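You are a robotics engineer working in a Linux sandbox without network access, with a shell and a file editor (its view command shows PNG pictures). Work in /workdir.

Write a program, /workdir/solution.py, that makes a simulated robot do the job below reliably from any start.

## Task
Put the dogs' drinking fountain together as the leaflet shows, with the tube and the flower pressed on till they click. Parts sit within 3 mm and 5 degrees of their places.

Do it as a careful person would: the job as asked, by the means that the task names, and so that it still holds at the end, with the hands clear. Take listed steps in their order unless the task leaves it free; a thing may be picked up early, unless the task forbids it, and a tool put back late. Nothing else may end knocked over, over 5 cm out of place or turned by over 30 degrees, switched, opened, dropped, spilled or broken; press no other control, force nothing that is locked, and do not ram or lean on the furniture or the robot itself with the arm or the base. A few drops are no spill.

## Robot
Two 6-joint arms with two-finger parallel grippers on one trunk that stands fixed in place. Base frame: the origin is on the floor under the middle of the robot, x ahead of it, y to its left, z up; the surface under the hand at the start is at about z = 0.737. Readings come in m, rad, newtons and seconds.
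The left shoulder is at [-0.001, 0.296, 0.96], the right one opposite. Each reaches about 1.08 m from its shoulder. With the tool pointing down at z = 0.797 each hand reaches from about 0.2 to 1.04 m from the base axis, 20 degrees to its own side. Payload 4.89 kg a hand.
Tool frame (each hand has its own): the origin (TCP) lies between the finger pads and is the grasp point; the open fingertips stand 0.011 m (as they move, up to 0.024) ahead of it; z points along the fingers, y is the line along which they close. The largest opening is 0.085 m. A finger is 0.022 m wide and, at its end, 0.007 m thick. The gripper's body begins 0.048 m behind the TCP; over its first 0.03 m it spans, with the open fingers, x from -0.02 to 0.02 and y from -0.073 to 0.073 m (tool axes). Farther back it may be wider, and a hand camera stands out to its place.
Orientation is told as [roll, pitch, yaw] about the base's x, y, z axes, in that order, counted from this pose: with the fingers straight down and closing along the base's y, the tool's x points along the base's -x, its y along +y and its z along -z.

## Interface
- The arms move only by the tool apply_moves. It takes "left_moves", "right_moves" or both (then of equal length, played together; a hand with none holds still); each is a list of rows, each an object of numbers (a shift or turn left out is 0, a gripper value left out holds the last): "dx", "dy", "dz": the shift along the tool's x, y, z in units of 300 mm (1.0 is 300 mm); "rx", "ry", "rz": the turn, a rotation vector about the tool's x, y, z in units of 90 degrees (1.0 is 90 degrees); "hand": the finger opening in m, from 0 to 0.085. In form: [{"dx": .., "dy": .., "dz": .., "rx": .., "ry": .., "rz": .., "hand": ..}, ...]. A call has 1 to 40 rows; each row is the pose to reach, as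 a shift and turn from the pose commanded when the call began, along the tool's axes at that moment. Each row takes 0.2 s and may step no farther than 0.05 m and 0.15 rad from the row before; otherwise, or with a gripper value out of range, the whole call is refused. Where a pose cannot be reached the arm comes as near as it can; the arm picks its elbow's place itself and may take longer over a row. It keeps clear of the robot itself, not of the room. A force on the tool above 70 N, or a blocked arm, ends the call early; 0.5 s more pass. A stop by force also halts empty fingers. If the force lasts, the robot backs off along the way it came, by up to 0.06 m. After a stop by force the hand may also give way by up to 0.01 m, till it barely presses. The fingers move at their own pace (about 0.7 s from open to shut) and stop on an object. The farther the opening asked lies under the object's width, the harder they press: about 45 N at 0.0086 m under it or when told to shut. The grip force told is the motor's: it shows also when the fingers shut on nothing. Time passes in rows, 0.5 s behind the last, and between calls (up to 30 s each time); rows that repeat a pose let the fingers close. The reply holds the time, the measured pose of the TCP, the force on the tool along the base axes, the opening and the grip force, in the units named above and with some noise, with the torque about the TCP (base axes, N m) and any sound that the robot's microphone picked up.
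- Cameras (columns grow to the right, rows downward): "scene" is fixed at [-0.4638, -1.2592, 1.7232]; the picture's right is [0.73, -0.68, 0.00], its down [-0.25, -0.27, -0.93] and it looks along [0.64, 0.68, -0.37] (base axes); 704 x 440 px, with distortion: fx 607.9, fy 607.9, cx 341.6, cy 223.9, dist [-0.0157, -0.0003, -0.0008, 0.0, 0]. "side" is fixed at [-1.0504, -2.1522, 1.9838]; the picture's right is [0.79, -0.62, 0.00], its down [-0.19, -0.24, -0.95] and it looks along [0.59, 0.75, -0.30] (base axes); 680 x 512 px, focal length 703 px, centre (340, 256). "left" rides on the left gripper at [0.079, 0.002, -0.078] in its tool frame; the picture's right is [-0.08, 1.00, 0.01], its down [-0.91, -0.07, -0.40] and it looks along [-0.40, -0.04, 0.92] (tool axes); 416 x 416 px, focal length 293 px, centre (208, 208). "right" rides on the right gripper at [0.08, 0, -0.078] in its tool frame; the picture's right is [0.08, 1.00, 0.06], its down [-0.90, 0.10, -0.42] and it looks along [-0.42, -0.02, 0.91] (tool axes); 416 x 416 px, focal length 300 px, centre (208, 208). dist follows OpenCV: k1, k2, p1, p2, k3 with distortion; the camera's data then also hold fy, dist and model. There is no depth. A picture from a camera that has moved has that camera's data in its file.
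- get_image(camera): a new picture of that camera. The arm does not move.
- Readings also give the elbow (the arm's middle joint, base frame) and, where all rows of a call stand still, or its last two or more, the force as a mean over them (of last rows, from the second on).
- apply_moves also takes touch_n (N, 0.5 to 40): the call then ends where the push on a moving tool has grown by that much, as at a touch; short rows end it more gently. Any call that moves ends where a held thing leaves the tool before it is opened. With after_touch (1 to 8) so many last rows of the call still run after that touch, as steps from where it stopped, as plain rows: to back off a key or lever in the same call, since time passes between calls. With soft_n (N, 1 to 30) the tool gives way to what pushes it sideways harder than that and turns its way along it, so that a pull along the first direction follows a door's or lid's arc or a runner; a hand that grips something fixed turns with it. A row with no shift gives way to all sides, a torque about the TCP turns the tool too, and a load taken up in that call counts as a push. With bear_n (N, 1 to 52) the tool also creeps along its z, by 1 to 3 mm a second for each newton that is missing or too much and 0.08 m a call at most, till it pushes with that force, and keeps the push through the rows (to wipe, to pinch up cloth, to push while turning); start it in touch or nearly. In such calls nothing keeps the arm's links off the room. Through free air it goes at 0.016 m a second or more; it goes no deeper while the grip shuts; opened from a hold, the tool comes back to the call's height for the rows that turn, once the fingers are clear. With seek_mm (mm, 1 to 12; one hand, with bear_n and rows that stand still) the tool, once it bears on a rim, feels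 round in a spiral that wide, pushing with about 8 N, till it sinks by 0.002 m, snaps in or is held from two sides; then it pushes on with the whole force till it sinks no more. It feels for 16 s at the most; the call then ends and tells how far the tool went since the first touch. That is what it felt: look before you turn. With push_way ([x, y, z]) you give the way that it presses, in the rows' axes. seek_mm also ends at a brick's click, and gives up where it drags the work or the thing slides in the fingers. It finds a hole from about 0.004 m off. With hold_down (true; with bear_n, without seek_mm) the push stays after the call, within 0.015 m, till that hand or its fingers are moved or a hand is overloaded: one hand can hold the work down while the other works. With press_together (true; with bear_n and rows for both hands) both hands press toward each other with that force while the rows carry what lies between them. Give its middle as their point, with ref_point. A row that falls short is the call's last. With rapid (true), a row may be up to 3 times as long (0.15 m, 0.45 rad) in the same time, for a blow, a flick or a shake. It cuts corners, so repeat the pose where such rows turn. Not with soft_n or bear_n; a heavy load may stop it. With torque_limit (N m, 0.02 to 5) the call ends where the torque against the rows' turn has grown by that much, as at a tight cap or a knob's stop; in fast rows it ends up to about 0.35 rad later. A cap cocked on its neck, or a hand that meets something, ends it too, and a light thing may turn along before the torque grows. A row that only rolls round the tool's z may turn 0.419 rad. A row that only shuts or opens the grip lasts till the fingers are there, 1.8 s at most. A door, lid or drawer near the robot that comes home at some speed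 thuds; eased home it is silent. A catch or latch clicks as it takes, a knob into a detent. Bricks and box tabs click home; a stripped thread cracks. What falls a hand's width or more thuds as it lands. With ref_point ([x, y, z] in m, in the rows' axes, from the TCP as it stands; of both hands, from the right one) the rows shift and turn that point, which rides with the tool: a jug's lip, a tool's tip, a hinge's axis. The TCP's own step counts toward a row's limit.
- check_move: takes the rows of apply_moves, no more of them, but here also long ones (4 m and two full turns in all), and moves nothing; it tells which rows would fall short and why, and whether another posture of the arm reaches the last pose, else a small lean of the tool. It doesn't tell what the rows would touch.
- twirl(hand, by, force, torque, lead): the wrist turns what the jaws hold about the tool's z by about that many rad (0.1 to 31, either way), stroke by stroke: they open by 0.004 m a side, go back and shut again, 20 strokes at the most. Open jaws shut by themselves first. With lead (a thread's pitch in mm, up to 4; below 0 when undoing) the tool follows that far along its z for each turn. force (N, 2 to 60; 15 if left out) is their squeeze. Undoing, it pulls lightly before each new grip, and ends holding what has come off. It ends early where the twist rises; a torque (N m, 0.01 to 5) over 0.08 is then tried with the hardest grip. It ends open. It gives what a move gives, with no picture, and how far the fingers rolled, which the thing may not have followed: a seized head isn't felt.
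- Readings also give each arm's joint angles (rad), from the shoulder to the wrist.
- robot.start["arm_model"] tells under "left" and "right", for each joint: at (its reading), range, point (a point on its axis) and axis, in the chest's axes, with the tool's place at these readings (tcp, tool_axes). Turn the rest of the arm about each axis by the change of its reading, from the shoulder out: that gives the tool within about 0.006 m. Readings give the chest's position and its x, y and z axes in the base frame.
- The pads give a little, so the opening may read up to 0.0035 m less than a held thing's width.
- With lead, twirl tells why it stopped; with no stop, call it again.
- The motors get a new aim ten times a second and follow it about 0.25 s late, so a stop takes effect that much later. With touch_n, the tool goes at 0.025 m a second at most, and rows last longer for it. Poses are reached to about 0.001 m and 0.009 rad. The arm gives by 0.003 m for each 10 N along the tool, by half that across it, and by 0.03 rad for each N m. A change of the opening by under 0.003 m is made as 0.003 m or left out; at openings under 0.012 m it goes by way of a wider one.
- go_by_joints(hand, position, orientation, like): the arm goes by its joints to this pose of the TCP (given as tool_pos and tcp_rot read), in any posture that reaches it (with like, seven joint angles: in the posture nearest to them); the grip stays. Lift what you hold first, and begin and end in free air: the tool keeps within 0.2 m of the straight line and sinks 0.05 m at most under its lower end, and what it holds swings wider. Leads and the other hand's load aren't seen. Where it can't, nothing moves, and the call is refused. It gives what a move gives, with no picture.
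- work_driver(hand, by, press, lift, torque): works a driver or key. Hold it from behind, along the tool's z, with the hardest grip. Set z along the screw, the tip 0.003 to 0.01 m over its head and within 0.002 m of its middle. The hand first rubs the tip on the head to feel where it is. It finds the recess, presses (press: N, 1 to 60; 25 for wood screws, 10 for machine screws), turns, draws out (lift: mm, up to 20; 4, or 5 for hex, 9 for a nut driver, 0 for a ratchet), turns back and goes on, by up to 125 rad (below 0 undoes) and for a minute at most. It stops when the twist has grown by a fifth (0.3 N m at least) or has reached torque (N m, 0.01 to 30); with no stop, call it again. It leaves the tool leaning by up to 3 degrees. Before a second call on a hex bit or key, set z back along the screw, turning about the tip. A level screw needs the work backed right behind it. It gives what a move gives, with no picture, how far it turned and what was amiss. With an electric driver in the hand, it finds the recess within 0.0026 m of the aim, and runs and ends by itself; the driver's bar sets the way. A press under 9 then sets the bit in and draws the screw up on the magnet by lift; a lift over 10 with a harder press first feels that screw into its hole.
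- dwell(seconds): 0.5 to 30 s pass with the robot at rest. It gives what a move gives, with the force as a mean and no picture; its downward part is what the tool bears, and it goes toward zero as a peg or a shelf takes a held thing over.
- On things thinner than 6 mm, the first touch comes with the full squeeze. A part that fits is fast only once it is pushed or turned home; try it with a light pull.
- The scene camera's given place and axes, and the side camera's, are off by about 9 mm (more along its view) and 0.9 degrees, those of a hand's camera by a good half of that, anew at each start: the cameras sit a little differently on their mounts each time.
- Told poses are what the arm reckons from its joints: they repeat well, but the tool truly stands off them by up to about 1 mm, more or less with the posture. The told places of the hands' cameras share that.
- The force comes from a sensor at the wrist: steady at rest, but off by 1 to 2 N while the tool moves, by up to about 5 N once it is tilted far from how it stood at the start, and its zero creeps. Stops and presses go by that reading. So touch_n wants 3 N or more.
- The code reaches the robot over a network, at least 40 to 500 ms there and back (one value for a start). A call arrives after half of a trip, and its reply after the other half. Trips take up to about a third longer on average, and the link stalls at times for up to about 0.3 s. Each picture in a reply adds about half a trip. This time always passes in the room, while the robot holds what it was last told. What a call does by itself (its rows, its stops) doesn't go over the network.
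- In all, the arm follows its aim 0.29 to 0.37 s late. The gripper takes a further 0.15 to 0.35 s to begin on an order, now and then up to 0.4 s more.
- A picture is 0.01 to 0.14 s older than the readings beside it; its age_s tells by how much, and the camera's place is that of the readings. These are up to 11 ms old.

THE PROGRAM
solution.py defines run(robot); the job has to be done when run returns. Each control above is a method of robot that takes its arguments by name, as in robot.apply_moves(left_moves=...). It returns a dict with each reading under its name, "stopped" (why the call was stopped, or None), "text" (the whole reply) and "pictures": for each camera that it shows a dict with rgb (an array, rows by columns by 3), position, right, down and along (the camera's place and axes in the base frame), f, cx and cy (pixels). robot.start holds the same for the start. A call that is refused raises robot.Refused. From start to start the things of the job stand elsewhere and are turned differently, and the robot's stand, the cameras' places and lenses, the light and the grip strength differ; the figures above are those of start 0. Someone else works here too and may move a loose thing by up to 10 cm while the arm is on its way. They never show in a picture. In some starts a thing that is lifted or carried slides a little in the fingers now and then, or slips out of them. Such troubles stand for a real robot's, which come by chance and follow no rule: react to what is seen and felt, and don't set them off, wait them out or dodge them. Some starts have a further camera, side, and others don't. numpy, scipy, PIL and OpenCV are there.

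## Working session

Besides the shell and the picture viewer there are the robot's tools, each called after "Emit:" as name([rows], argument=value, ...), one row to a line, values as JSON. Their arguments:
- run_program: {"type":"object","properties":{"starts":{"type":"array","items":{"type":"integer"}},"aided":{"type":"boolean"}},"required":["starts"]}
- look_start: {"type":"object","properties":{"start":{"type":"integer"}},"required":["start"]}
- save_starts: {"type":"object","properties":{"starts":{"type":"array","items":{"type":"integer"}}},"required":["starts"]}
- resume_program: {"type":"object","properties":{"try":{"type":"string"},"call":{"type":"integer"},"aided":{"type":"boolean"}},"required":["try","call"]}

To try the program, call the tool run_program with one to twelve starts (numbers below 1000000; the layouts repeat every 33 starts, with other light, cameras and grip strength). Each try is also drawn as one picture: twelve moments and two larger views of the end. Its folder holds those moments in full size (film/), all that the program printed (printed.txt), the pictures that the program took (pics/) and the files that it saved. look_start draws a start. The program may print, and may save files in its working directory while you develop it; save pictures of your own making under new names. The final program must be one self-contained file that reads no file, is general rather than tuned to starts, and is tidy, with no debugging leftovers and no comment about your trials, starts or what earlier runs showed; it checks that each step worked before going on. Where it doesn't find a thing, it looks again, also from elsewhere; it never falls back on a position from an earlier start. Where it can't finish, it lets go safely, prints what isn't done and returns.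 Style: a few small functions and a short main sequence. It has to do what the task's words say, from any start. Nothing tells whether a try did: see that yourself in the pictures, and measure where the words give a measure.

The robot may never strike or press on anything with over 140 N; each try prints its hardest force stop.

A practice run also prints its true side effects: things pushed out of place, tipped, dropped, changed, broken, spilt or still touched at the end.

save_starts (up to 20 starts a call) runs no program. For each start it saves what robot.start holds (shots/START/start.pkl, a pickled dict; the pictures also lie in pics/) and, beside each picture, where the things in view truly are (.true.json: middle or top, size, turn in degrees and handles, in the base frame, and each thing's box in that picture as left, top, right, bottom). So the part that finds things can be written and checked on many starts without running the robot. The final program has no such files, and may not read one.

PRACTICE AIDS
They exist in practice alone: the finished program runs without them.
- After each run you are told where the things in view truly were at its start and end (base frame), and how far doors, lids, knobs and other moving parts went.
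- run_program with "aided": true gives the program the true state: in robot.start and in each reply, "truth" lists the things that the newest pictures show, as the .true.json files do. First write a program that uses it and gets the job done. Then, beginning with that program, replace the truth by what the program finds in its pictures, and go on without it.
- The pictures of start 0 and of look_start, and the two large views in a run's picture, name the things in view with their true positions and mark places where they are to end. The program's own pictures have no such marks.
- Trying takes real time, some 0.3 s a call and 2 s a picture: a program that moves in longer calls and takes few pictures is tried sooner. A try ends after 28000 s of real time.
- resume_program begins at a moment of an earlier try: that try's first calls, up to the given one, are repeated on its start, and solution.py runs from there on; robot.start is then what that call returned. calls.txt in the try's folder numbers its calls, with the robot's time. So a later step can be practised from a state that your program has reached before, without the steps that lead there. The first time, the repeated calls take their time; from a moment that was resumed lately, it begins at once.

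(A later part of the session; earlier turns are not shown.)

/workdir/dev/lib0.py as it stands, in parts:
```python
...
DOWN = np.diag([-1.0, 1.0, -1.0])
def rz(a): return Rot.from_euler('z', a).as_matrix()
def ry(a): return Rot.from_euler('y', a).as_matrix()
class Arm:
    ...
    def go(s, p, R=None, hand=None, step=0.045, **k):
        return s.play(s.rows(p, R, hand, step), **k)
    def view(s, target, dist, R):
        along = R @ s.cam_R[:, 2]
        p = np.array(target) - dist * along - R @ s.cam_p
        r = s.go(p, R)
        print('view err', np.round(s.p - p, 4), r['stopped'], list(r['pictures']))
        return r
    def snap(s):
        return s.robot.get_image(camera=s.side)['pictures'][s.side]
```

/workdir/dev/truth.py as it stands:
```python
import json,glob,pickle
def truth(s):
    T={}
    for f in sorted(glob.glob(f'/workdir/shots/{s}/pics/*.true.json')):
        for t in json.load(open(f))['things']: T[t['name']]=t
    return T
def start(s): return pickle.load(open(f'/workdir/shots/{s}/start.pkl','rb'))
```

Emit:
run_program(starts=[0], aided=true)

```text
start 0: the program ran to its end; ended at 31 s after 20 calls; force stops 0; side effects: none; picture: runs/003_start0/film.png
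truly, at the start (base frame, m): fountain basin middle [0.839, -0.239, 0.777], turned -98.0 degrees; fountain pump middle [0.817, 0.03, 0.767], turned -174.0 degrees; foam sleeve middle [0.842, 0.139, 0.757], turned 84.0 degrees; filter holder middle [0.937, 0.063, 0.759], turned -175.0 degrees; carbon cartridge middle [0.694, -0.533, 0.754], turned 73.0 degrees; drinking dish middle [0.832, -0.474, 0.761], turned -107.0 degrees; riser tube middle [0.841, -0.6, 0.786], turned -127.0 degrees; flower spout middle [0.618, -0.371, 0.751], turned 145.0 degrees
truly, at the end (base frame, m): fountain basin middle [0.839, -0.239, 0.777], turned -98.0 degrees; fountain pump middle [0.817, 0.03, 0.767], turned -174.0 degrees; foam sleeve middle [0.842, 0.139, 0.757], turned 84.0 degrees; filter holder middle [0.937, 0.063, 0.759], turned -175.0 degrees; carbon cartridge middle [0.694, -0.533, 0.754], turned 73.0 degrees; drinking dish middle [0.832, -0.474, 0.761], turned -107.0 degrees; riser tube middle [0.841, -0.6, 0.786], turned -127.0 degrees; flower spout middle [0.618, -0.371, 0.751], turned 145.0 degrees; fountain leaflet middle [1.112, -0.328, 0.869], turned -99.0 degrees; spout parts board middle [0.784, -0.487, 0.746], turned -108.0 degrees; pump parts board middle [0.917, 0.078, 0.743], turned -102.0 degrees
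, 't', 'left_tool_pos', 'left_tcp_rot', 'left_force', 'left_wrist_torque', 'left_finger_gap', 'left_grasp_force', 'left_joint angles', 'left_elbow', 'right_tool_pos', 'right_tcp_rot', 'right_force', 'right_wrist_torque', 'right_finger_gap', 'right_grasp_force', 'right_joint angles', 'right_elbow', "left joints allow a turn about the tool's z of", 'chest position', 'chest axes', 'truth', 'pictures']
view err [-0.0003 -0.0014  0.0005] None []
taken ['stopped', 'text', 'taken', 'truth', 'pictures'] [{'name': 'fountain basin', 'centre': [0.839, -0.239, 0.777], 'size': [0.171, 0.171, 0.08], 'yaw': -98.0, 'tilt': 0, 'foot_top_z': [0.737, 0.817]}, {'name': 'fountain pump', 'centre': [0.817, 0.03, 0.767], 'size': [0.043, 0.043, 0.044], 'yaw': -174.0, 'tilt': 0, 'foot_top_z': [0.745, 0.789]}, {'name': 'foam sleeve', 'centre': [0.842, 0.139, 0.757], 'size': [0.058, 0.058, 0.024], 'yaw': 84.0, 'tilt': 0, 'foot_top_z': [0.745, 0.769]}, {'name': 'filter holder', 'centre': [0.937, 0.063, 0.759], 'size': [0.156, 0.156, 0.028], 'yaw': -175.0, 'tilt': 0, 'foot_top_z': [0.745, 0.773]}, {'name': 'carbon cartridge', 'centre': [0.694, -0.533, 0.754], 'size': [0.058, 0.058, 0.018], 'yaw': 73.0, 'tilt': 0, 'foot_top_z': [0.745, 0.763]}, {'name': 'drinking dish', 'centre': [0.832, -0.474, 0.761], 'size': [0.17, 0.17, 0.032], 'yaw': -107.0, 'tilt': 0, 'foot_top_z': [0.745, 0.777]}, {'name': 'riser tube', 'centre': [0.841, -0.6, 0.786], 'size': [0.015, 0.015, 0.082], 'yaw': -127.0, 'tilt': 0, 'foot_top_z': [0.745, 0.827]}, {'name': 'flower spout', 'centre': [0.618, -0.371, 0.751], 'size': [0.054, 0.054, 0.028], 'yaw': 145.0, 'tilt': 0, 'foot_top_z': [0.737, 0.765]}, {'name': 'fountain leaflet', 'centre': [1.112, -0.328, 0.869], 'size': [0.42, 0.193, 0.265], 'yaw': -99.0, 'tilt': 0, 'foot_top_z':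 [0.737, 1.002]}, {'name': 'spout parts board', 'centre': [0.784, -0.487, 0.746], 'size': [0.25, 0.25, 0.018], 'yaw': -108.0, 'tilt': 0, 'foot_top_z': [0.737, 0.755]}, {'name': 'pump parts board', 'centre': [0.917, 0.078, 0.743], 'size': [0.25, 0.25, 0.012], 'yaw': -102.0, 'tilt': 0, 'foot_top_z': [0.737, 0.749]}]
view err [ 0.0008  0.0018 -0.0002] None []
view err [-0.0008  0.0003 -0.0005] None []
view err [-0.0071 -0.0422 -0.0001] None []
view err [-0.0215 -0.1359 -0.0005] None []
view err [ 0.0035 -0.0445  0.0227] None []
view err [-0.0003 -0.0001  0.0002] None []
view err [0.0001 0.0011 0.0004] None []
view err [ 0.0002  0.0003 -0.0004] None []
view err [-0.0011 -0.0017 -0.0005] None []
```

```bash
cd /workdir; ls runs/003_start0 runs/003_start0/pics; cat runs/003_start0/calls.txt | cut -c1-200 | head -8; grep -n "joints allow" runs/003_start0/printed.txt | cut -c1-200; cat > dev/mont.py <<'E'
import sys, cv2, numpy as np
def mont(files, cols, scale=1.0, flip=False, out='/workdir/dev/m.png'):
    ims=[cv2.imread(f) if isinstance(f,str) else f for f in files]
    ims=[cv2.resize(i[::-1,::-1] if flip else i,None,fx=scale,fy=scale,interpolation=cv2.INTER_CUBIC if scale>1 else cv2.INTER_AREA) for i in ims]
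    h=max(i.shape[0] for i in ims); w=max(i.shape[1] for i in ims)
    rows=(len(ims)+cols-1)//cols
    M=np.zeros((rows*h,cols*w,3),np.uint8)
    for k,i in enumerate(ims): M[k//cols*h:k//cols*h+i.shape[0],k%cols*w:k%cols*w+i.shape[1]]=i
    cv2.imwrite(out,M)
if __name__=='__main__':
    mont(sys.argv[4:],int(sys.argv[1]),float(sys.argv[2]),sys.argv[3]=='1')
E
python3 dev/mont.py 3 1.2 1 $(ls runs/003_start0/pics/*right.png | tail -9)
```

```text
runs/003_start0:
calls.txt
film
film.png
pics
printed.txt
solution.py

runs/003_start0/pics:
000_left.json
000_left.png
000_right.json
000_right.png
000_scene.json
000_scene.png
000_side.json
000_side.png
004_right.json
004_right.png
006_right.json
006_right.png
009_right.json
009_right.png
011_right.json
011_right.png
013_right.json
013_right.png
016_right.json
016_right.png
018_right.json
018_right.png
021_right.json
021_right.png
023_right.json
023_right.png
1 2.3 s apply_moves
2 6.4 s apply_moves
3 6.8 s get_image
4 10.0 s apply_moves
5 10.4 s get_image
6 12.4 s apply_moves
7 12.8 s get_image
8 14.6 s apply_moves
19:left joints allow a turn about the tool's z of: [2.967, -2.967]
21:chest axes: [[1.0, 0.0001, 0.0], [-0.0001, 1.0, 0.0], [0.0, 0.0, 1.0]] ['stopped', 'text', 't', 'left_tool_pos', 'left_tcp_rot', 'left_force', 'left_wrist_torque', 'left_finger_gap', 'left_grasp_fo
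```

View /workdir/dev/m.png

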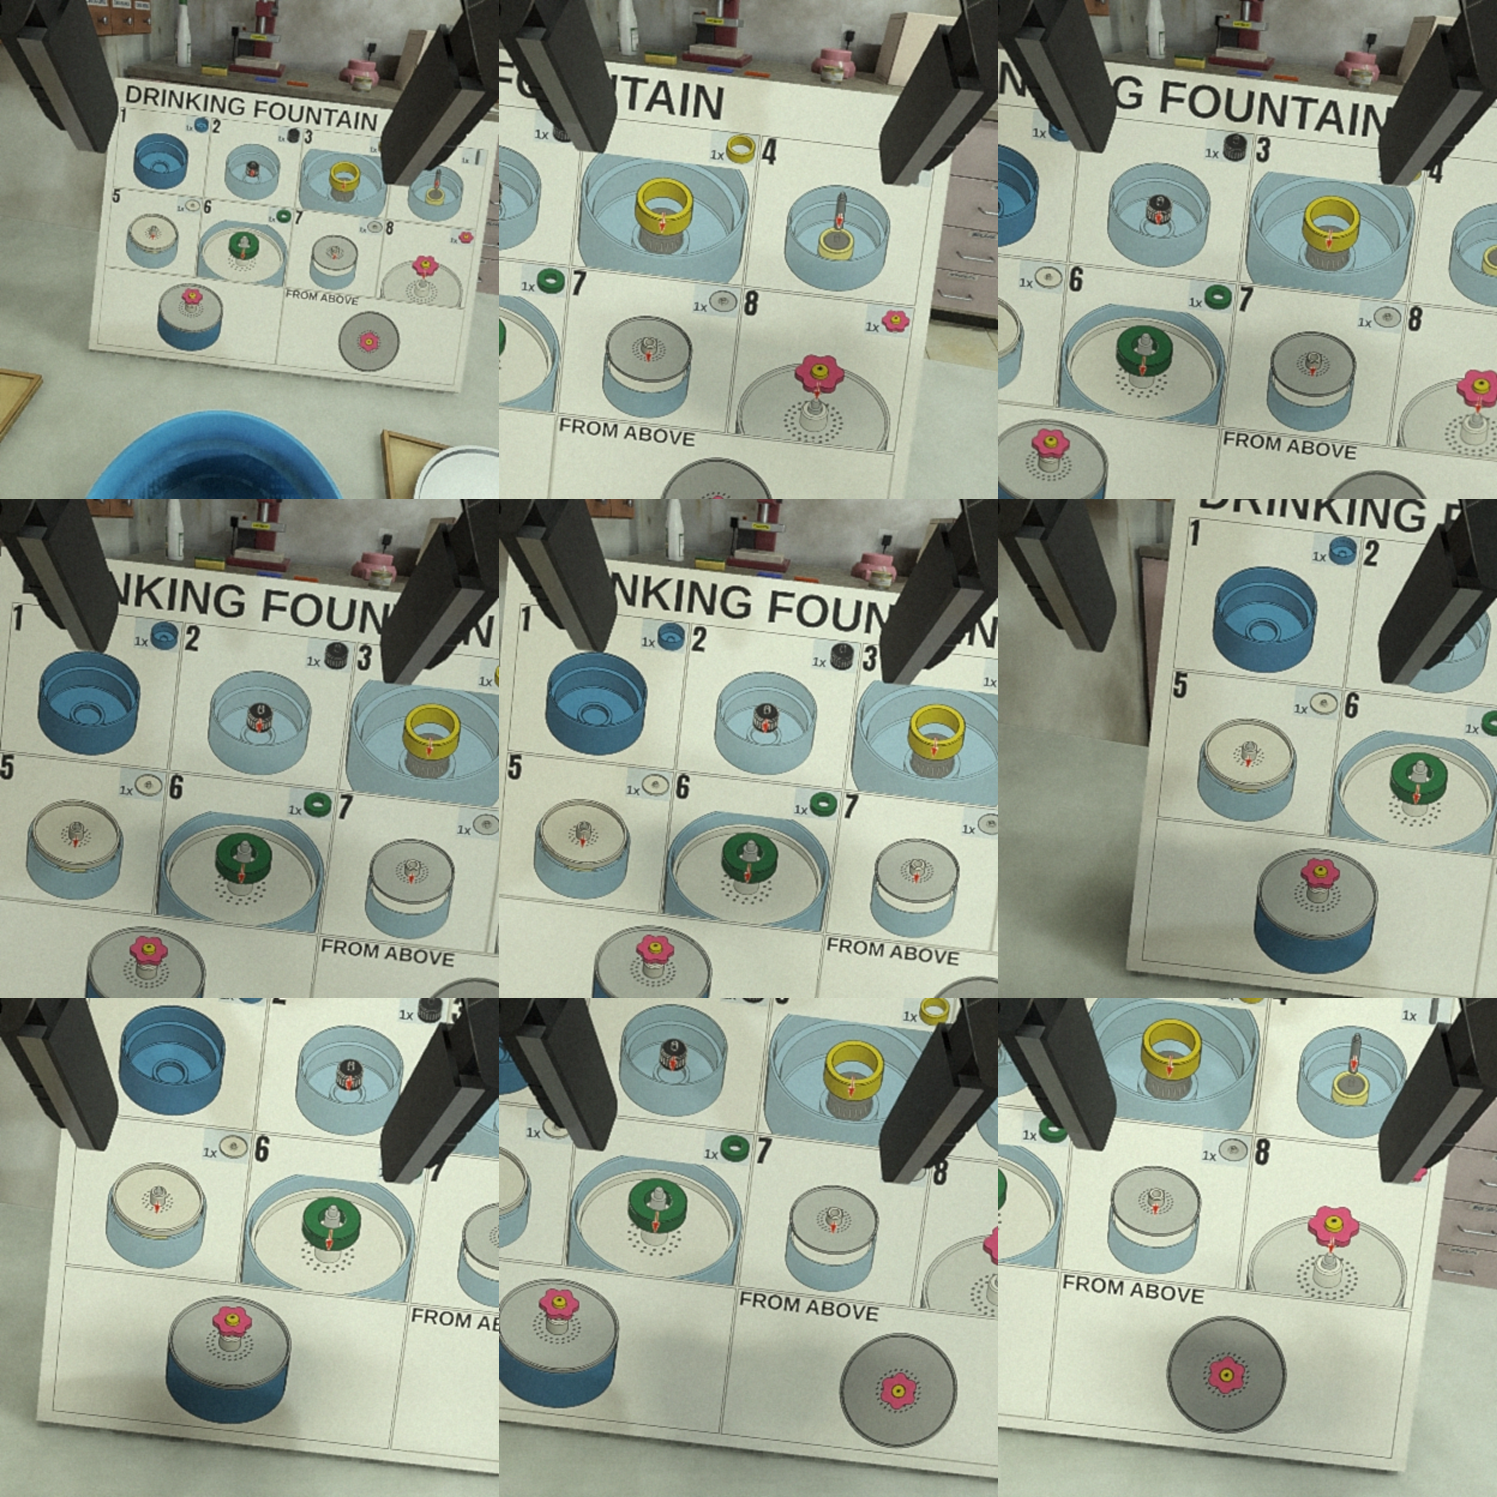

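```bash
cd /workdir/dev; cat > ex2.py <<'E'
def run(robot):
    T = {t['name']: np.array(t['centre']) for t in robot.start['truth']}
    L, Rr = Arm(robot, 'left'), Arm(robot, 'right')
    shots = {}
    def shot(A, name, tag, dist, pitch, yaw, dz=0):
        R = rz(yaw) @ ry(pitch) @ DOWN
        A.view(T[name] + [0, 0, dz], dist, R)
        shots[name + tag] = A.snap()
    for n, d in (('fountain pump', .16), ('foam sleeve', .16), ('filter holder', .18)):
        shot(L, n, ' top', d, 0.3, 0); shot(L, n, ' mid', d, 0, 0); shot(L, n, ' low', d, -0.55, 0, 0.012); shot(L, n, ' far', .25, 0, 0)
    L.go([0.5, 0.3, 1.1], DOWN)
    for n, d in (('fountain basin', .21), ('flower spout', .16), ('carbon cartridge', .16), ('drinking dish', .19), ('riser tube', .18)):
        shot(Rr, n, ' far', .27, 0, 0); shot(Rr, n, ' top', d, 0.3, 0); shot(Rr, n, ' mid', d, 0, 0); shot(Rr, n, ' low', d, -0.55, 0, 0.02); Rr.go(Rr.p + [0, 0, .1])
    pickle.dump(shots, open('shots.pkl', 'wb'))
E
cat lib0.py ex2.py > ../solution.py
```

```text
(no output)
```

Emit:
run_program(starts=[0], aided=true)

```text
start 0: the program ran to its end; ended at 94 s after 70 calls; force stops 0; side effects: none; picture: runs/004_start0/film.png
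truly, at the start (base frame, m): fountain basin middle [0.839, -0.239, 0.777], turned -98.0 degrees; fountain pump middle [0.817, 0.03, 0.767], turned -174.0 degrees; foam sleeve middle [0.842, 0.139, 0.757], turned 84.0 degrees; filter holder middle [0.937, 0.063, 0.759], turned -175.0 degrees; carbon cartridge middle [0.694, -0.533, 0.754], turned 73.0 degrees; drinking dish middle [0.832, -0.474, 0.761], turned -107.0 degrees; riser tube middle [0.841, -0.6, 0.786], turned -127.0 degrees; flower spout middle [0.618, -0.371, 0.751], turned 145.0 degrees
truly, at the end (base frame, m): fountain basin middle [0.839, -0.239, 0.777], turned -98.0 degrees; fountain pump middle [0.817, 0.03, 0.767], turned -174.0 degrees; foam sleeve middle [0.842, 0.139, 0.757], turned 84.0 degrees; filter holder middle [0.937, 0.063, 0.759], turned -175.0 degrees; carbon cartridge middle [0.694, -0.533, 0.754], turned 73.0 degrees; drinking dish middle [0.832, -0.474, 0.761], turned -107.0 degrees; riser tube middle [0.841, -0.6, 0.786], turned -127.0 degrees; flower spout middle [0.618, -0.371, 0.751], turned 145.0 degrees; spout parts board middle [0.784, -0.487, 0.746], turned -108.0 degrees; poodle head middle [0.748, -0.664, 0.565], turned -104.0 degrees; fountain leaflet middle [1.112, -0.328, 0.869], turned -99.0 degrees
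view err [-0.031  -0.0001  0.0261] None []
view err [0.0007 0.0002 0.0003] None []
view err [-0.0001 -0.0006 -0.0005] None []
view err [ 0.0002 -0.0002  0.0002] None []
view err [-0.0104 -0.0117  0.0113] None []
view err [-0.0006 -0.0006  0.0002] None []
view err [ 0.0006 -0.0006 -0.0002] None []
view err [ 0.0004  0.0004 -0.0007] None []
view err [-0.0848  0.045   0.0378] None []
view err [-0.0542  0.0397  0.0287] None []
view err [ 0.0004  0.0008 -0.0004] None []
view err [-0.0032  0.     -0.0066] None []
view err [-0.0004  0.0006 -0.0008] None []
view err [ 0.0003 -0.0011 -0.    ] None []
view err [-0.0001  0.0004  0.0007] None []
view err [-0.     -0.0007 -0.0004] None []
view err [-0.0005 -0.0001  0.    ] None []
view err [-0.     -0.0003 -0.001 ] None []
view err [-0.0002 -0.0003  0.0011] None []
view err [-0.0001 -0.0007 -0.001 ] None []
view err [ 0.0007 -0.0005  0.0005] None []
view err [-0.0003 -0.0002 -0.0001] None []
view err [ 0.0011 -0.0005  0.    ] None []
view err [ 0.0002  0.0005 -0.    ] None []
view err [-0.0003 -0.0001  0.001 ] None []
view err [-0.0006 -0.0001 -0.0006] None []
view err [-0.0001  0.0001 -0.0004] None []
view err [-0.0002  0.0003  0.0003] None []
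view err [0.0002 0.0005 0.0001] None []
view err [ 0.0006 -0.0008  0.0009] None []
view err [ 0.0008  0.0004 -0.0008] None []
view err [-0.0012  0.0009  0.0005] None []
```

```bash
cd /workdir/dev; ls ../runs/004_start0; python3 -c "
import pickle, numpy as np, cv2
from mont import mont
from truth import *
S=pickle.load(open('../runs/004_start0/shots.pkl','rb')); T=truth(0)
def proj(c,P):
    d=np.array(P)-c['position']; return np.array([c['cx']+c['f']*d@c['right']/(d@c['along']), c['cy']+c['f']*d@c['down']/(d@c['along'])]), d@c['along']
ims=[]
for n in ['fountain pump','foam sleeve','carbon cartridge','flower spout','riser tube']:
  for t in ['top','mid','low']:
    c=S[n+' '+t]; p,z=proj(c,T[n]['centre']); w=int(c['f']*0.1/z)
    im=cv2.getRectSubPix(c['rgb'][:,:,::-1].copy(),(w,w),tuple(map(float,p)))
    im=(255*(im/255.)**0.7).astype(np.uint8)
    ims.append(cv2.resize(im,(320,320),interpolation=cv2.INTER_CUBIC))
mont([ims[i*3+j] for j in range(3) for i in range(5)],5,1,True)
mont([S[n+' '+t]['rgb'][:,:,::-1] for n in ['fountain basin','filter holder','drinking dish'] for t in ['top','mid','low']],3,1.2,True,'m2.png')
"
```

```text
calls.txt
film
film.png
pics
printed.txt
shots.pkl
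solution.py
```

View /workdir/dev/m.png

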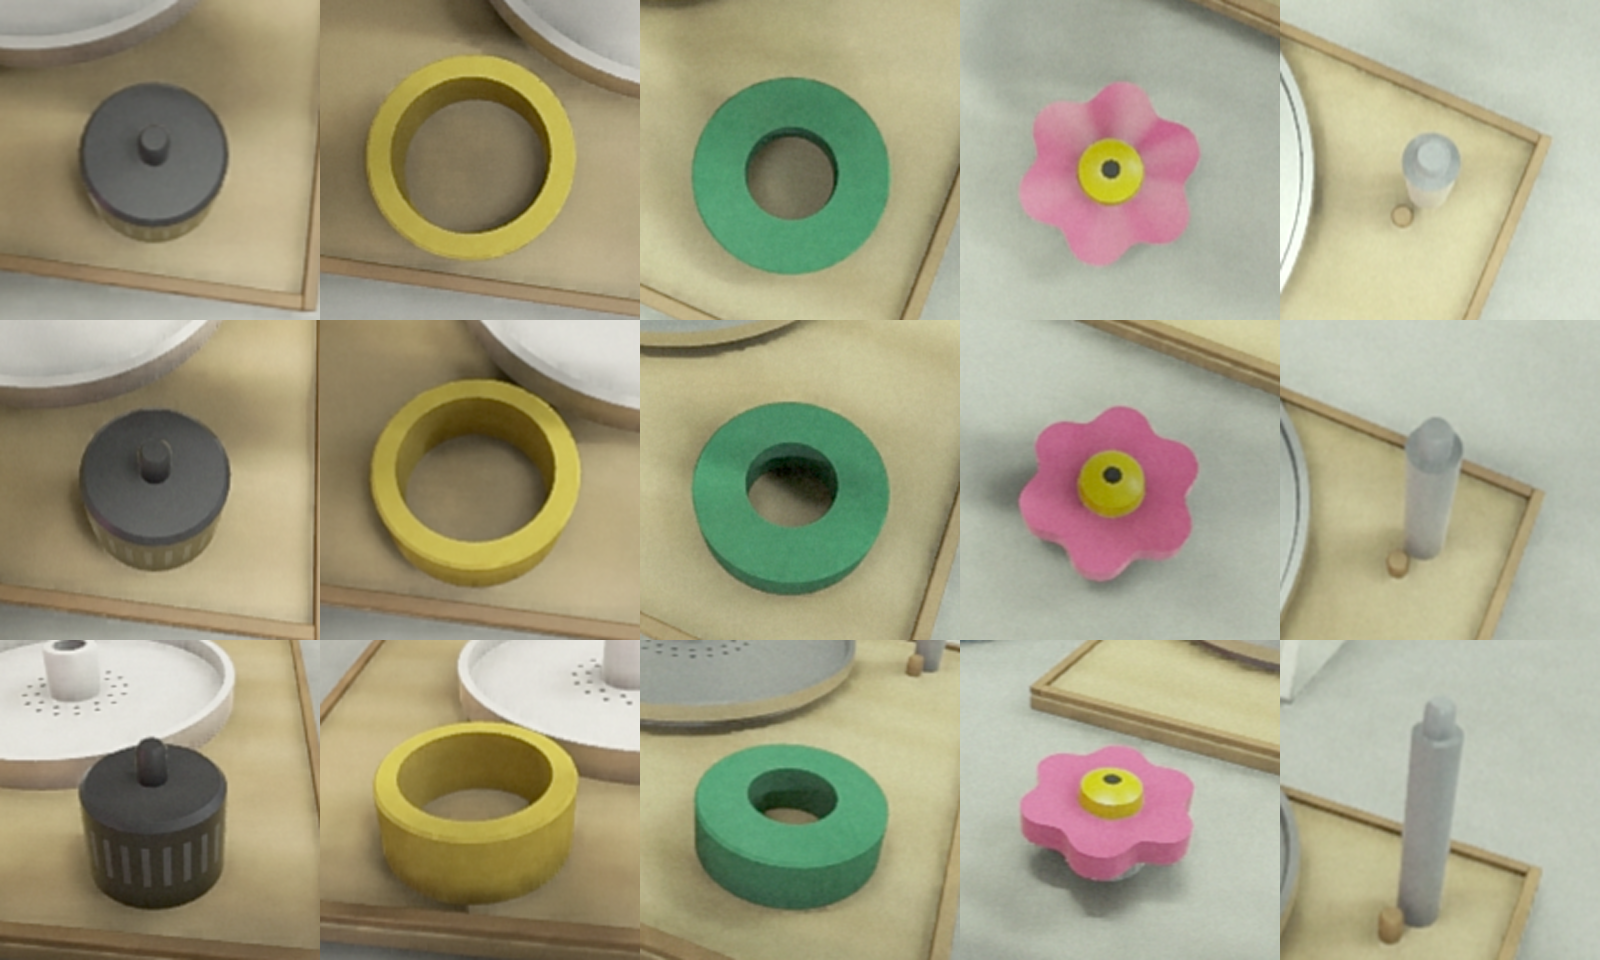

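View /workdir/dev/m2.png

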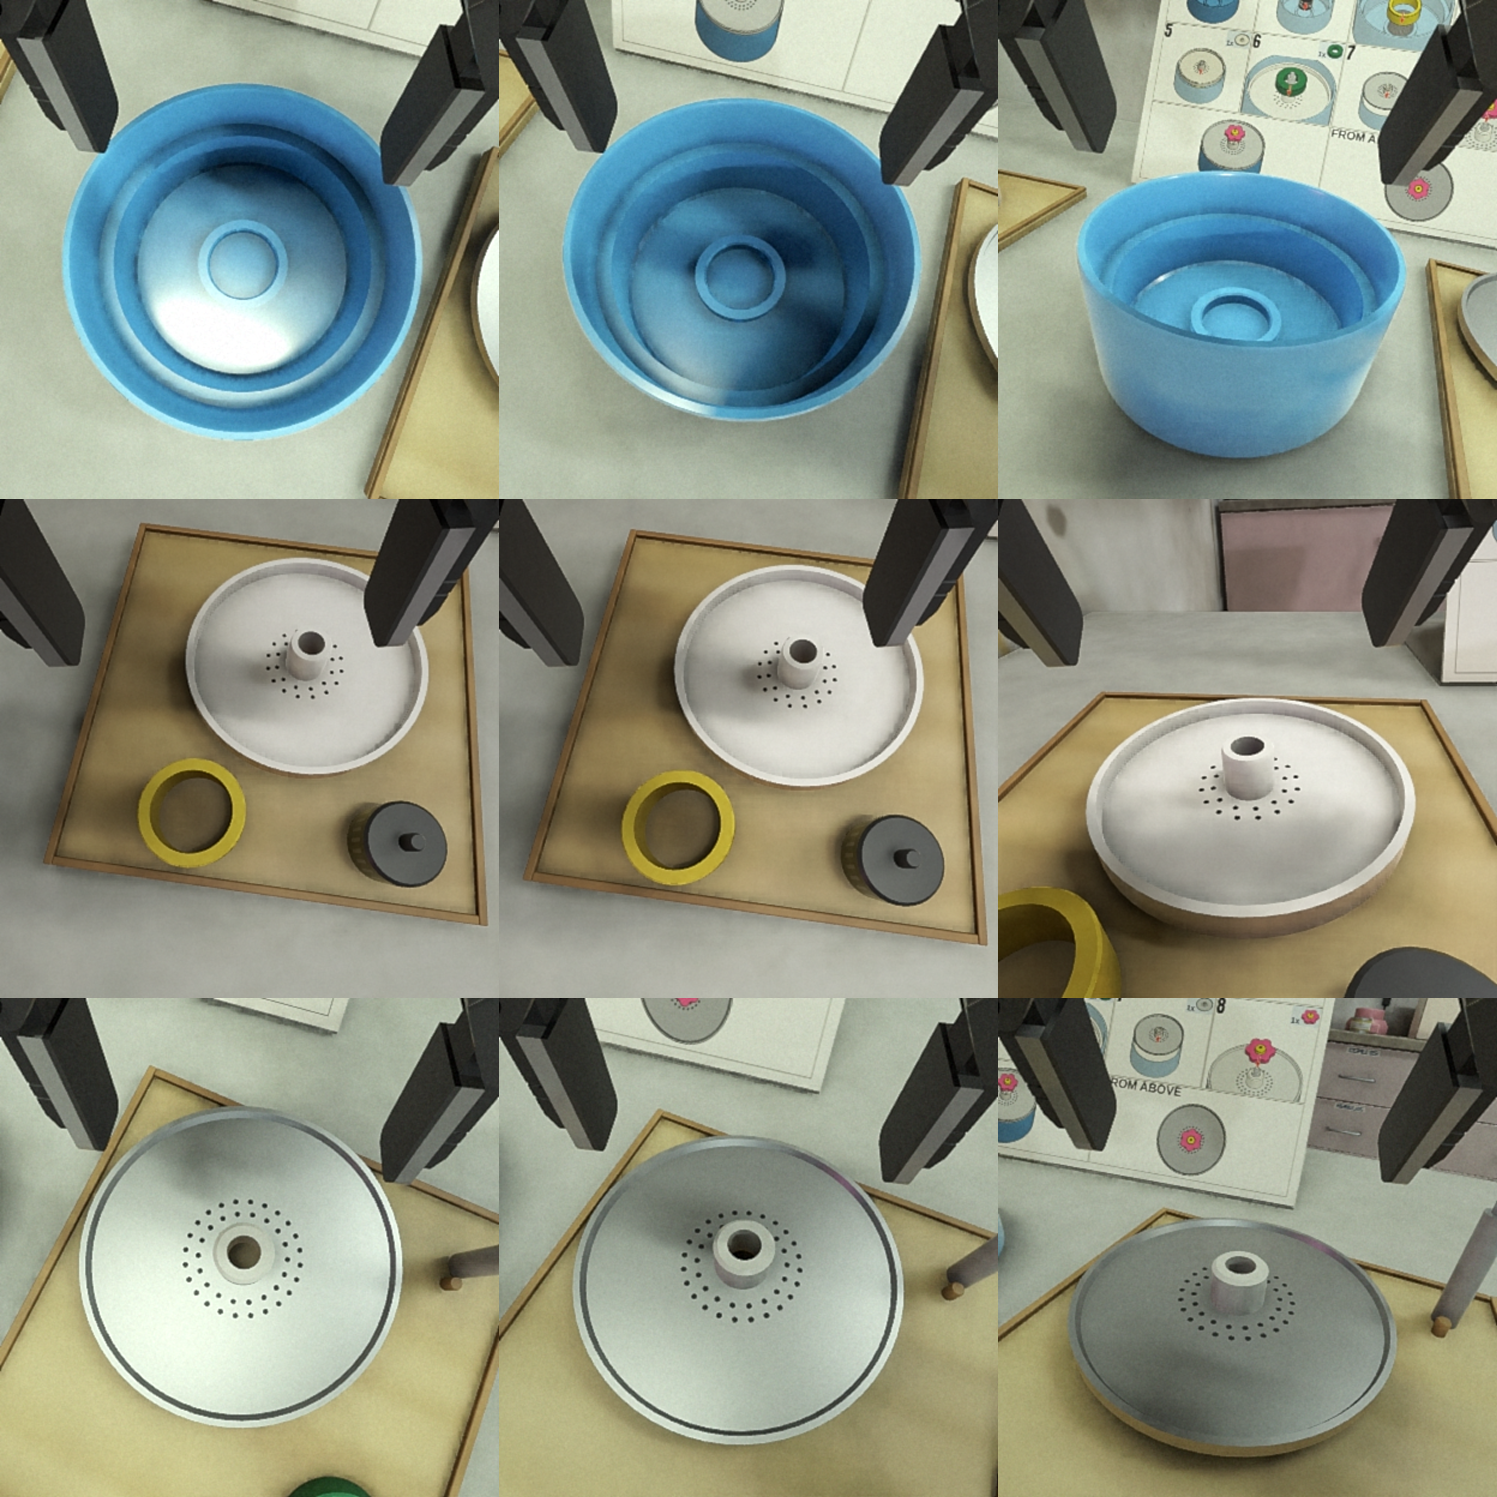

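```bash
cd /workdir/dev; cat > rect.py <<'E'
from truth import *
import numpy as np, cv2
from mont import mont
def proj(c,P):
    d=P-c['position']; z=d@c['along']; x=d@c['right']/z; y=d@c['down']/z
    if 'dist' in c:
        k1,k2,p1,p2,k3=c['dist']; r2=x*x+y*y; k=1+k1*r2+k2*r2*r2; x,y=x*k,y*k
    return np.stack([c['cx']+c['f']*x,c['cy']+c.get('fy',c['f'])*y],-1)
if __name__=='__main__':
  ims=[]
  for s in range(33):
    T=truth(s); d=start(s); z=T['fountain basin']['foot_top_z'][0]
    X,Y=np.meshgrid(np.arange(1.4,0,-0.005),np.arange(1.0,-1.0,-0.005),indexing='ij')
    c=d['pictures']['scene']
    uv=proj(c,np.dstack([X,Y,X*0+z])).astype(np.float32)
    im=cv2.remap(c['rgb'][:,:,::-1].copy(),uv[...,0],uv[...,1],cv2.INTER_LINEAR)
    for p,col in ((d['left_tool_pos'],(0,0,255)),(d['right_tool_pos'],(0,255,0)),((0.06,0.42),(0,0,255)),((0.06,-.42),(0,255,0))):
        cv2.circle(im,(int((1-p[1])/.005),int((1.4-p[0])/.005)),4,col,-1)
    cv2.putText(im,str(s),(5,20),0,0.7,(0,255,255),2)
    ims.append(im)
    names=['fountain basin','fountain pump','foam sleeve','riser tube','filter holder','carbon cartridge','drinking dish','flower spout']
    print('%2d'%s,' | '.join('%s %.2f %.2f'%(n.split()[1][:4],np.hypot(T[n]['centre'][0]-.06,T[n]['centre'][1]-.42),np.hypot(T[n]['centre'][0]-.06,T[n]['centre'][1]+.42)) for n in names))
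  mont([ims[i] for i in (0,1,4,9,11,14,15,18,19,20,25,26,27,30,31,32)],4)
E
python3 rect.py
```

```text
 0 basi 1.02 0.80 | pump 0.85 0.88 | slee 0.83 0.96 | tube 1.28 0.80 | hold 0.95 1.00 | cart 1.14 0.64 | dish 1.18 0.77 | spou 0.97 0.56
 1 basi 1.00 0.80 | pump 0.75 0.82 | slee 0.74 0.95 | tube 1.25 0.76 | hold 1.14 0.73 | cart 1.10 0.61 | dish 0.85 0.96 | spou 0.95 0.49
 2 basi 0.94 0.79 | pump 0.72 0.82 | slee 0.68 0.89 | tube 1.20 0.81 | hold 1.09 0.75 | cart 1.01 0.46 | dish 0.80 0.95 | spou 0.96 0.59
 3 basi 0.74 0.86 | pump 0.57 0.93 | slee 0.56 1.05 | tube 1.01 0.87 | hold 0.90 0.81 | cart 0.94 0.73 | dish 0.66 1.05 | spou 0.86 0.59
 4 basi 0.95 0.71 | pump 0.82 0.77 | slee 0.73 0.84 | tube 1.25 0.77 | hold 0.86 0.91 | cart 1.01 0.41 | dish 1.13 0.69 | spou 0.94 0.45
 5 basi 0.97 0.76 | pump 0.85 0.91 | slee 0.86 0.97 | tube 1.30 0.85 | hold 1.21 0.82 | cart 1.18 0.70 | dish 0.98 0.99 | spou 1.02 0.62
 6 basi 0.81 0.98 | pump 0.61 1.01 | slee 0.59 1.06 | tube 1.05 0.88 | hold 0.92 0.85 | cart 0.93 0.74 | dish 0.73 1.10 | spou 0.82 0.58
 7 basi 0.93 0.90 | pump 0.79 0.92 | slee 0.76 1.00 | tube 1.21 0.91 | hold 0.89 1.06 | cart 1.10 0.78 | dish 1.11 0.91 | spou 0.88 0.57
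 8 basi 1.02 0.90 | pump 0.85 0.93 | slee 0.85 1.05 | tube 1.22 0.81 | hold 1.15 0.82 | cart 1.10 0.66 | dish 0.97 1.07 | spou 0.95 0.59
 9 basi 0.86 0.83 | pump 0.75 0.92 | slee 0.78 1.07 | tube 1.10 0.77 | hold 1.03 0.79 | cart 0.84 0.58 | dish 0.88 1.06 | spou 0.90 0.68
10 basi 0.89 0.89 | pump 0.72 0.91 | slee 0.72 1.05 | tube 1.18 0.88 | hold 1.06 0.85 | cart 0.91 0.51 | dish 0.83 1.05 | spou 0.87 0.62
11 basi 0.81 0.98 | pump 0.62 1.07 | slee 0.61 1.13 | tube 1.02 0.91 | hold 0.73 1.18 | cart 0.72 0.58 | dish 0.94 0.91 | spou 0.79 0.70
12 basi 0.92 0.74 | pump 0.82 0.80 | slee 0.76 0.88 | tube 1.20 0.74 | hold 1.09 0.71 | cart 0.86 0.41 | dish 0.89 0.92 | spou 0.96 0.51
13 basi 0.91 0.93 | pump 0.65 0.94 | slee 0.65 1.05 | tube 1.11 0.83 | hold 0.76 1.07 | cart 1.00 0.71 | dish 1.00 0.81 | spou 0.85 0.60
14 basi 0.91 0.75 | pump 0.79 0.86 | slee 0.76 0.96 | tube 1.24 0.85 | hold 1.12 0.77 | cart 1.14 0.70 | dish 0.88 0.97 | spou 1.00 0.56
15 basi 0.82 0.76 | pump 0.67 0.87 | slee 0.67 0.98 | tube 1.16 0.88 | hold 1.03 0.81 | cart 1.02 0.61 | dish 0.80 0.96 | spou 0.82 0.49
16 basi 1.02 0.88 | pump 0.82 0.90 | slee 0.79 0.98 | tube 1.23 0.81 | hold 1.11 0.76 | cart 0.91 0.48 | dish 0.93 1.02 | spou 0.99 0.58
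17 basi 0.85 0.89 | pump 0.74 0.94 | slee 0.64 0.99 | tube 1.13 0.90 | hold 0.77 1.08 | cart 0.92 0.62 | dish 1.01 0.85 | spou 0.80 0.61
18 basi 0.86 0.78 | pump 0.71 0.91 | slee 0.75 1.01 | tube 1.14 0.76 | hold 1.03 0.76 | cart 1.02 0.63 | dish 0.85 1.00 | spou 0.87 0.52
19 basi 0.81 1.01 | pump 0.62 1.04 | slee 0.64 1.15 | tube 1.05 0.94 | hold 0.73 1.14 | cart 0.72 0.64 | dish 0.92 0.88 | spou 0.81 0.77
20 basi 0.83 0.88 | pump 0.67 0.90 | slee 0.64 0.97 | tube 1.10 0.86 | hold 0.77 1.06 | cart 0.87 0.61 | dish 0.98 0.82 | spou 0.96 0.61
21 basi 0.91 0.69 | pump 0.82 0.82 | slee 0.82 0.92 | tube 1.25 0.80 | hold 0.94 0.96 | cart 1.14 0.62 | dish 1.11 0.71 | spou 0.97 0.43
22 basi 0.92 0.88 | pump 0.70 0.91 | slee 0.70 0.98 | tube 1.18 0.88 | hold 0.81 1.00 | cart 0.99 0.58 | dish 1.06 0.80 | spou 0.88 0.61
23 basi 1.00 0.80 | pump 0.83 0.83 | slee 0.82 0.95 | tube 1.24 0.81 | hold 1.13 0.78 | cart 1.18 0.70 | dish 0.95 0.98 | spou 0.99 0.51
24 basi 0.91 0.75 | pump 0.86 0.90 | slee 0.80 0.96 | tube 1.25 0.83 | hold 0.94 1.03 | cart 0.94 0.49 | dish 1.11 0.78 | spou 1.06 0.66
25 basi 0.84 0.82 | pump 0.71 0.90 | slee 0.69 0.97 | tube 1.18 0.89 | hold 0.81 1.05 | cart 0.89 0.54 | dish 1.05 0.82 | spou 0.95 0.63
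26 basi 0.82 0.90 | pump 0.56 0.93 | slee 0.60 1.03 | tube 1.09 0.88 | hold 0.69 1.00 | cart 0.97 0.73 | dish 0.96 0.83 | spou 0.75 0.56
27 basi 1.05 0.86 | pump 0.82 0.86 | slee 0.78 0.89 | tube 1.28 0.84 | hold 1.17 0.81 | cart 1.02 0.58 | dish 0.91 0.99 | spou 1.08 0.70
28 basi 0.98 0.88 | pump 0.81 0.89 | slee 0.77 1.00 | tube 1.19 0.80 | hold 0.90 1.02 | cart 0.91 0.53 | dish 1.09 0.78 | spou 1.02 0.57
29 basi 1.07 0.83 | pump 0.88 0.86 | slee 0.93 1.00 | tube 1.35 0.86 | hold 1.00 0.96 | cart 1.19 0.68 | dish 1.24 0.80 | spou 1.01 0.58
30 basi 0.84 0.78 | pump 0.75 0.88 | slee 0.71 0.99 | tube 1.13 0.80 | hold 1.03 0.77 | cart 1.07 0.65 | dish 0.82 1.00 | spou 0.78 0.47
31 basi 0.88 0.86 | pump 0.80 0.97 | slee 0.78 1.08 | tube 1.16 0.91 | hold 1.07 0.86 | cart 0.95 0.62 | dish 0.90 1.10 | spou 0.89 0.64
32 basi 1.09 0.83 | pump 0.92 0.91 | slee 0.94 0.85 | tube 1.34 0.82 | hold 1.04 0.97 | cart 1.00 0.47 | dish 1.22 0.75 | spou 1.11 0.62
```

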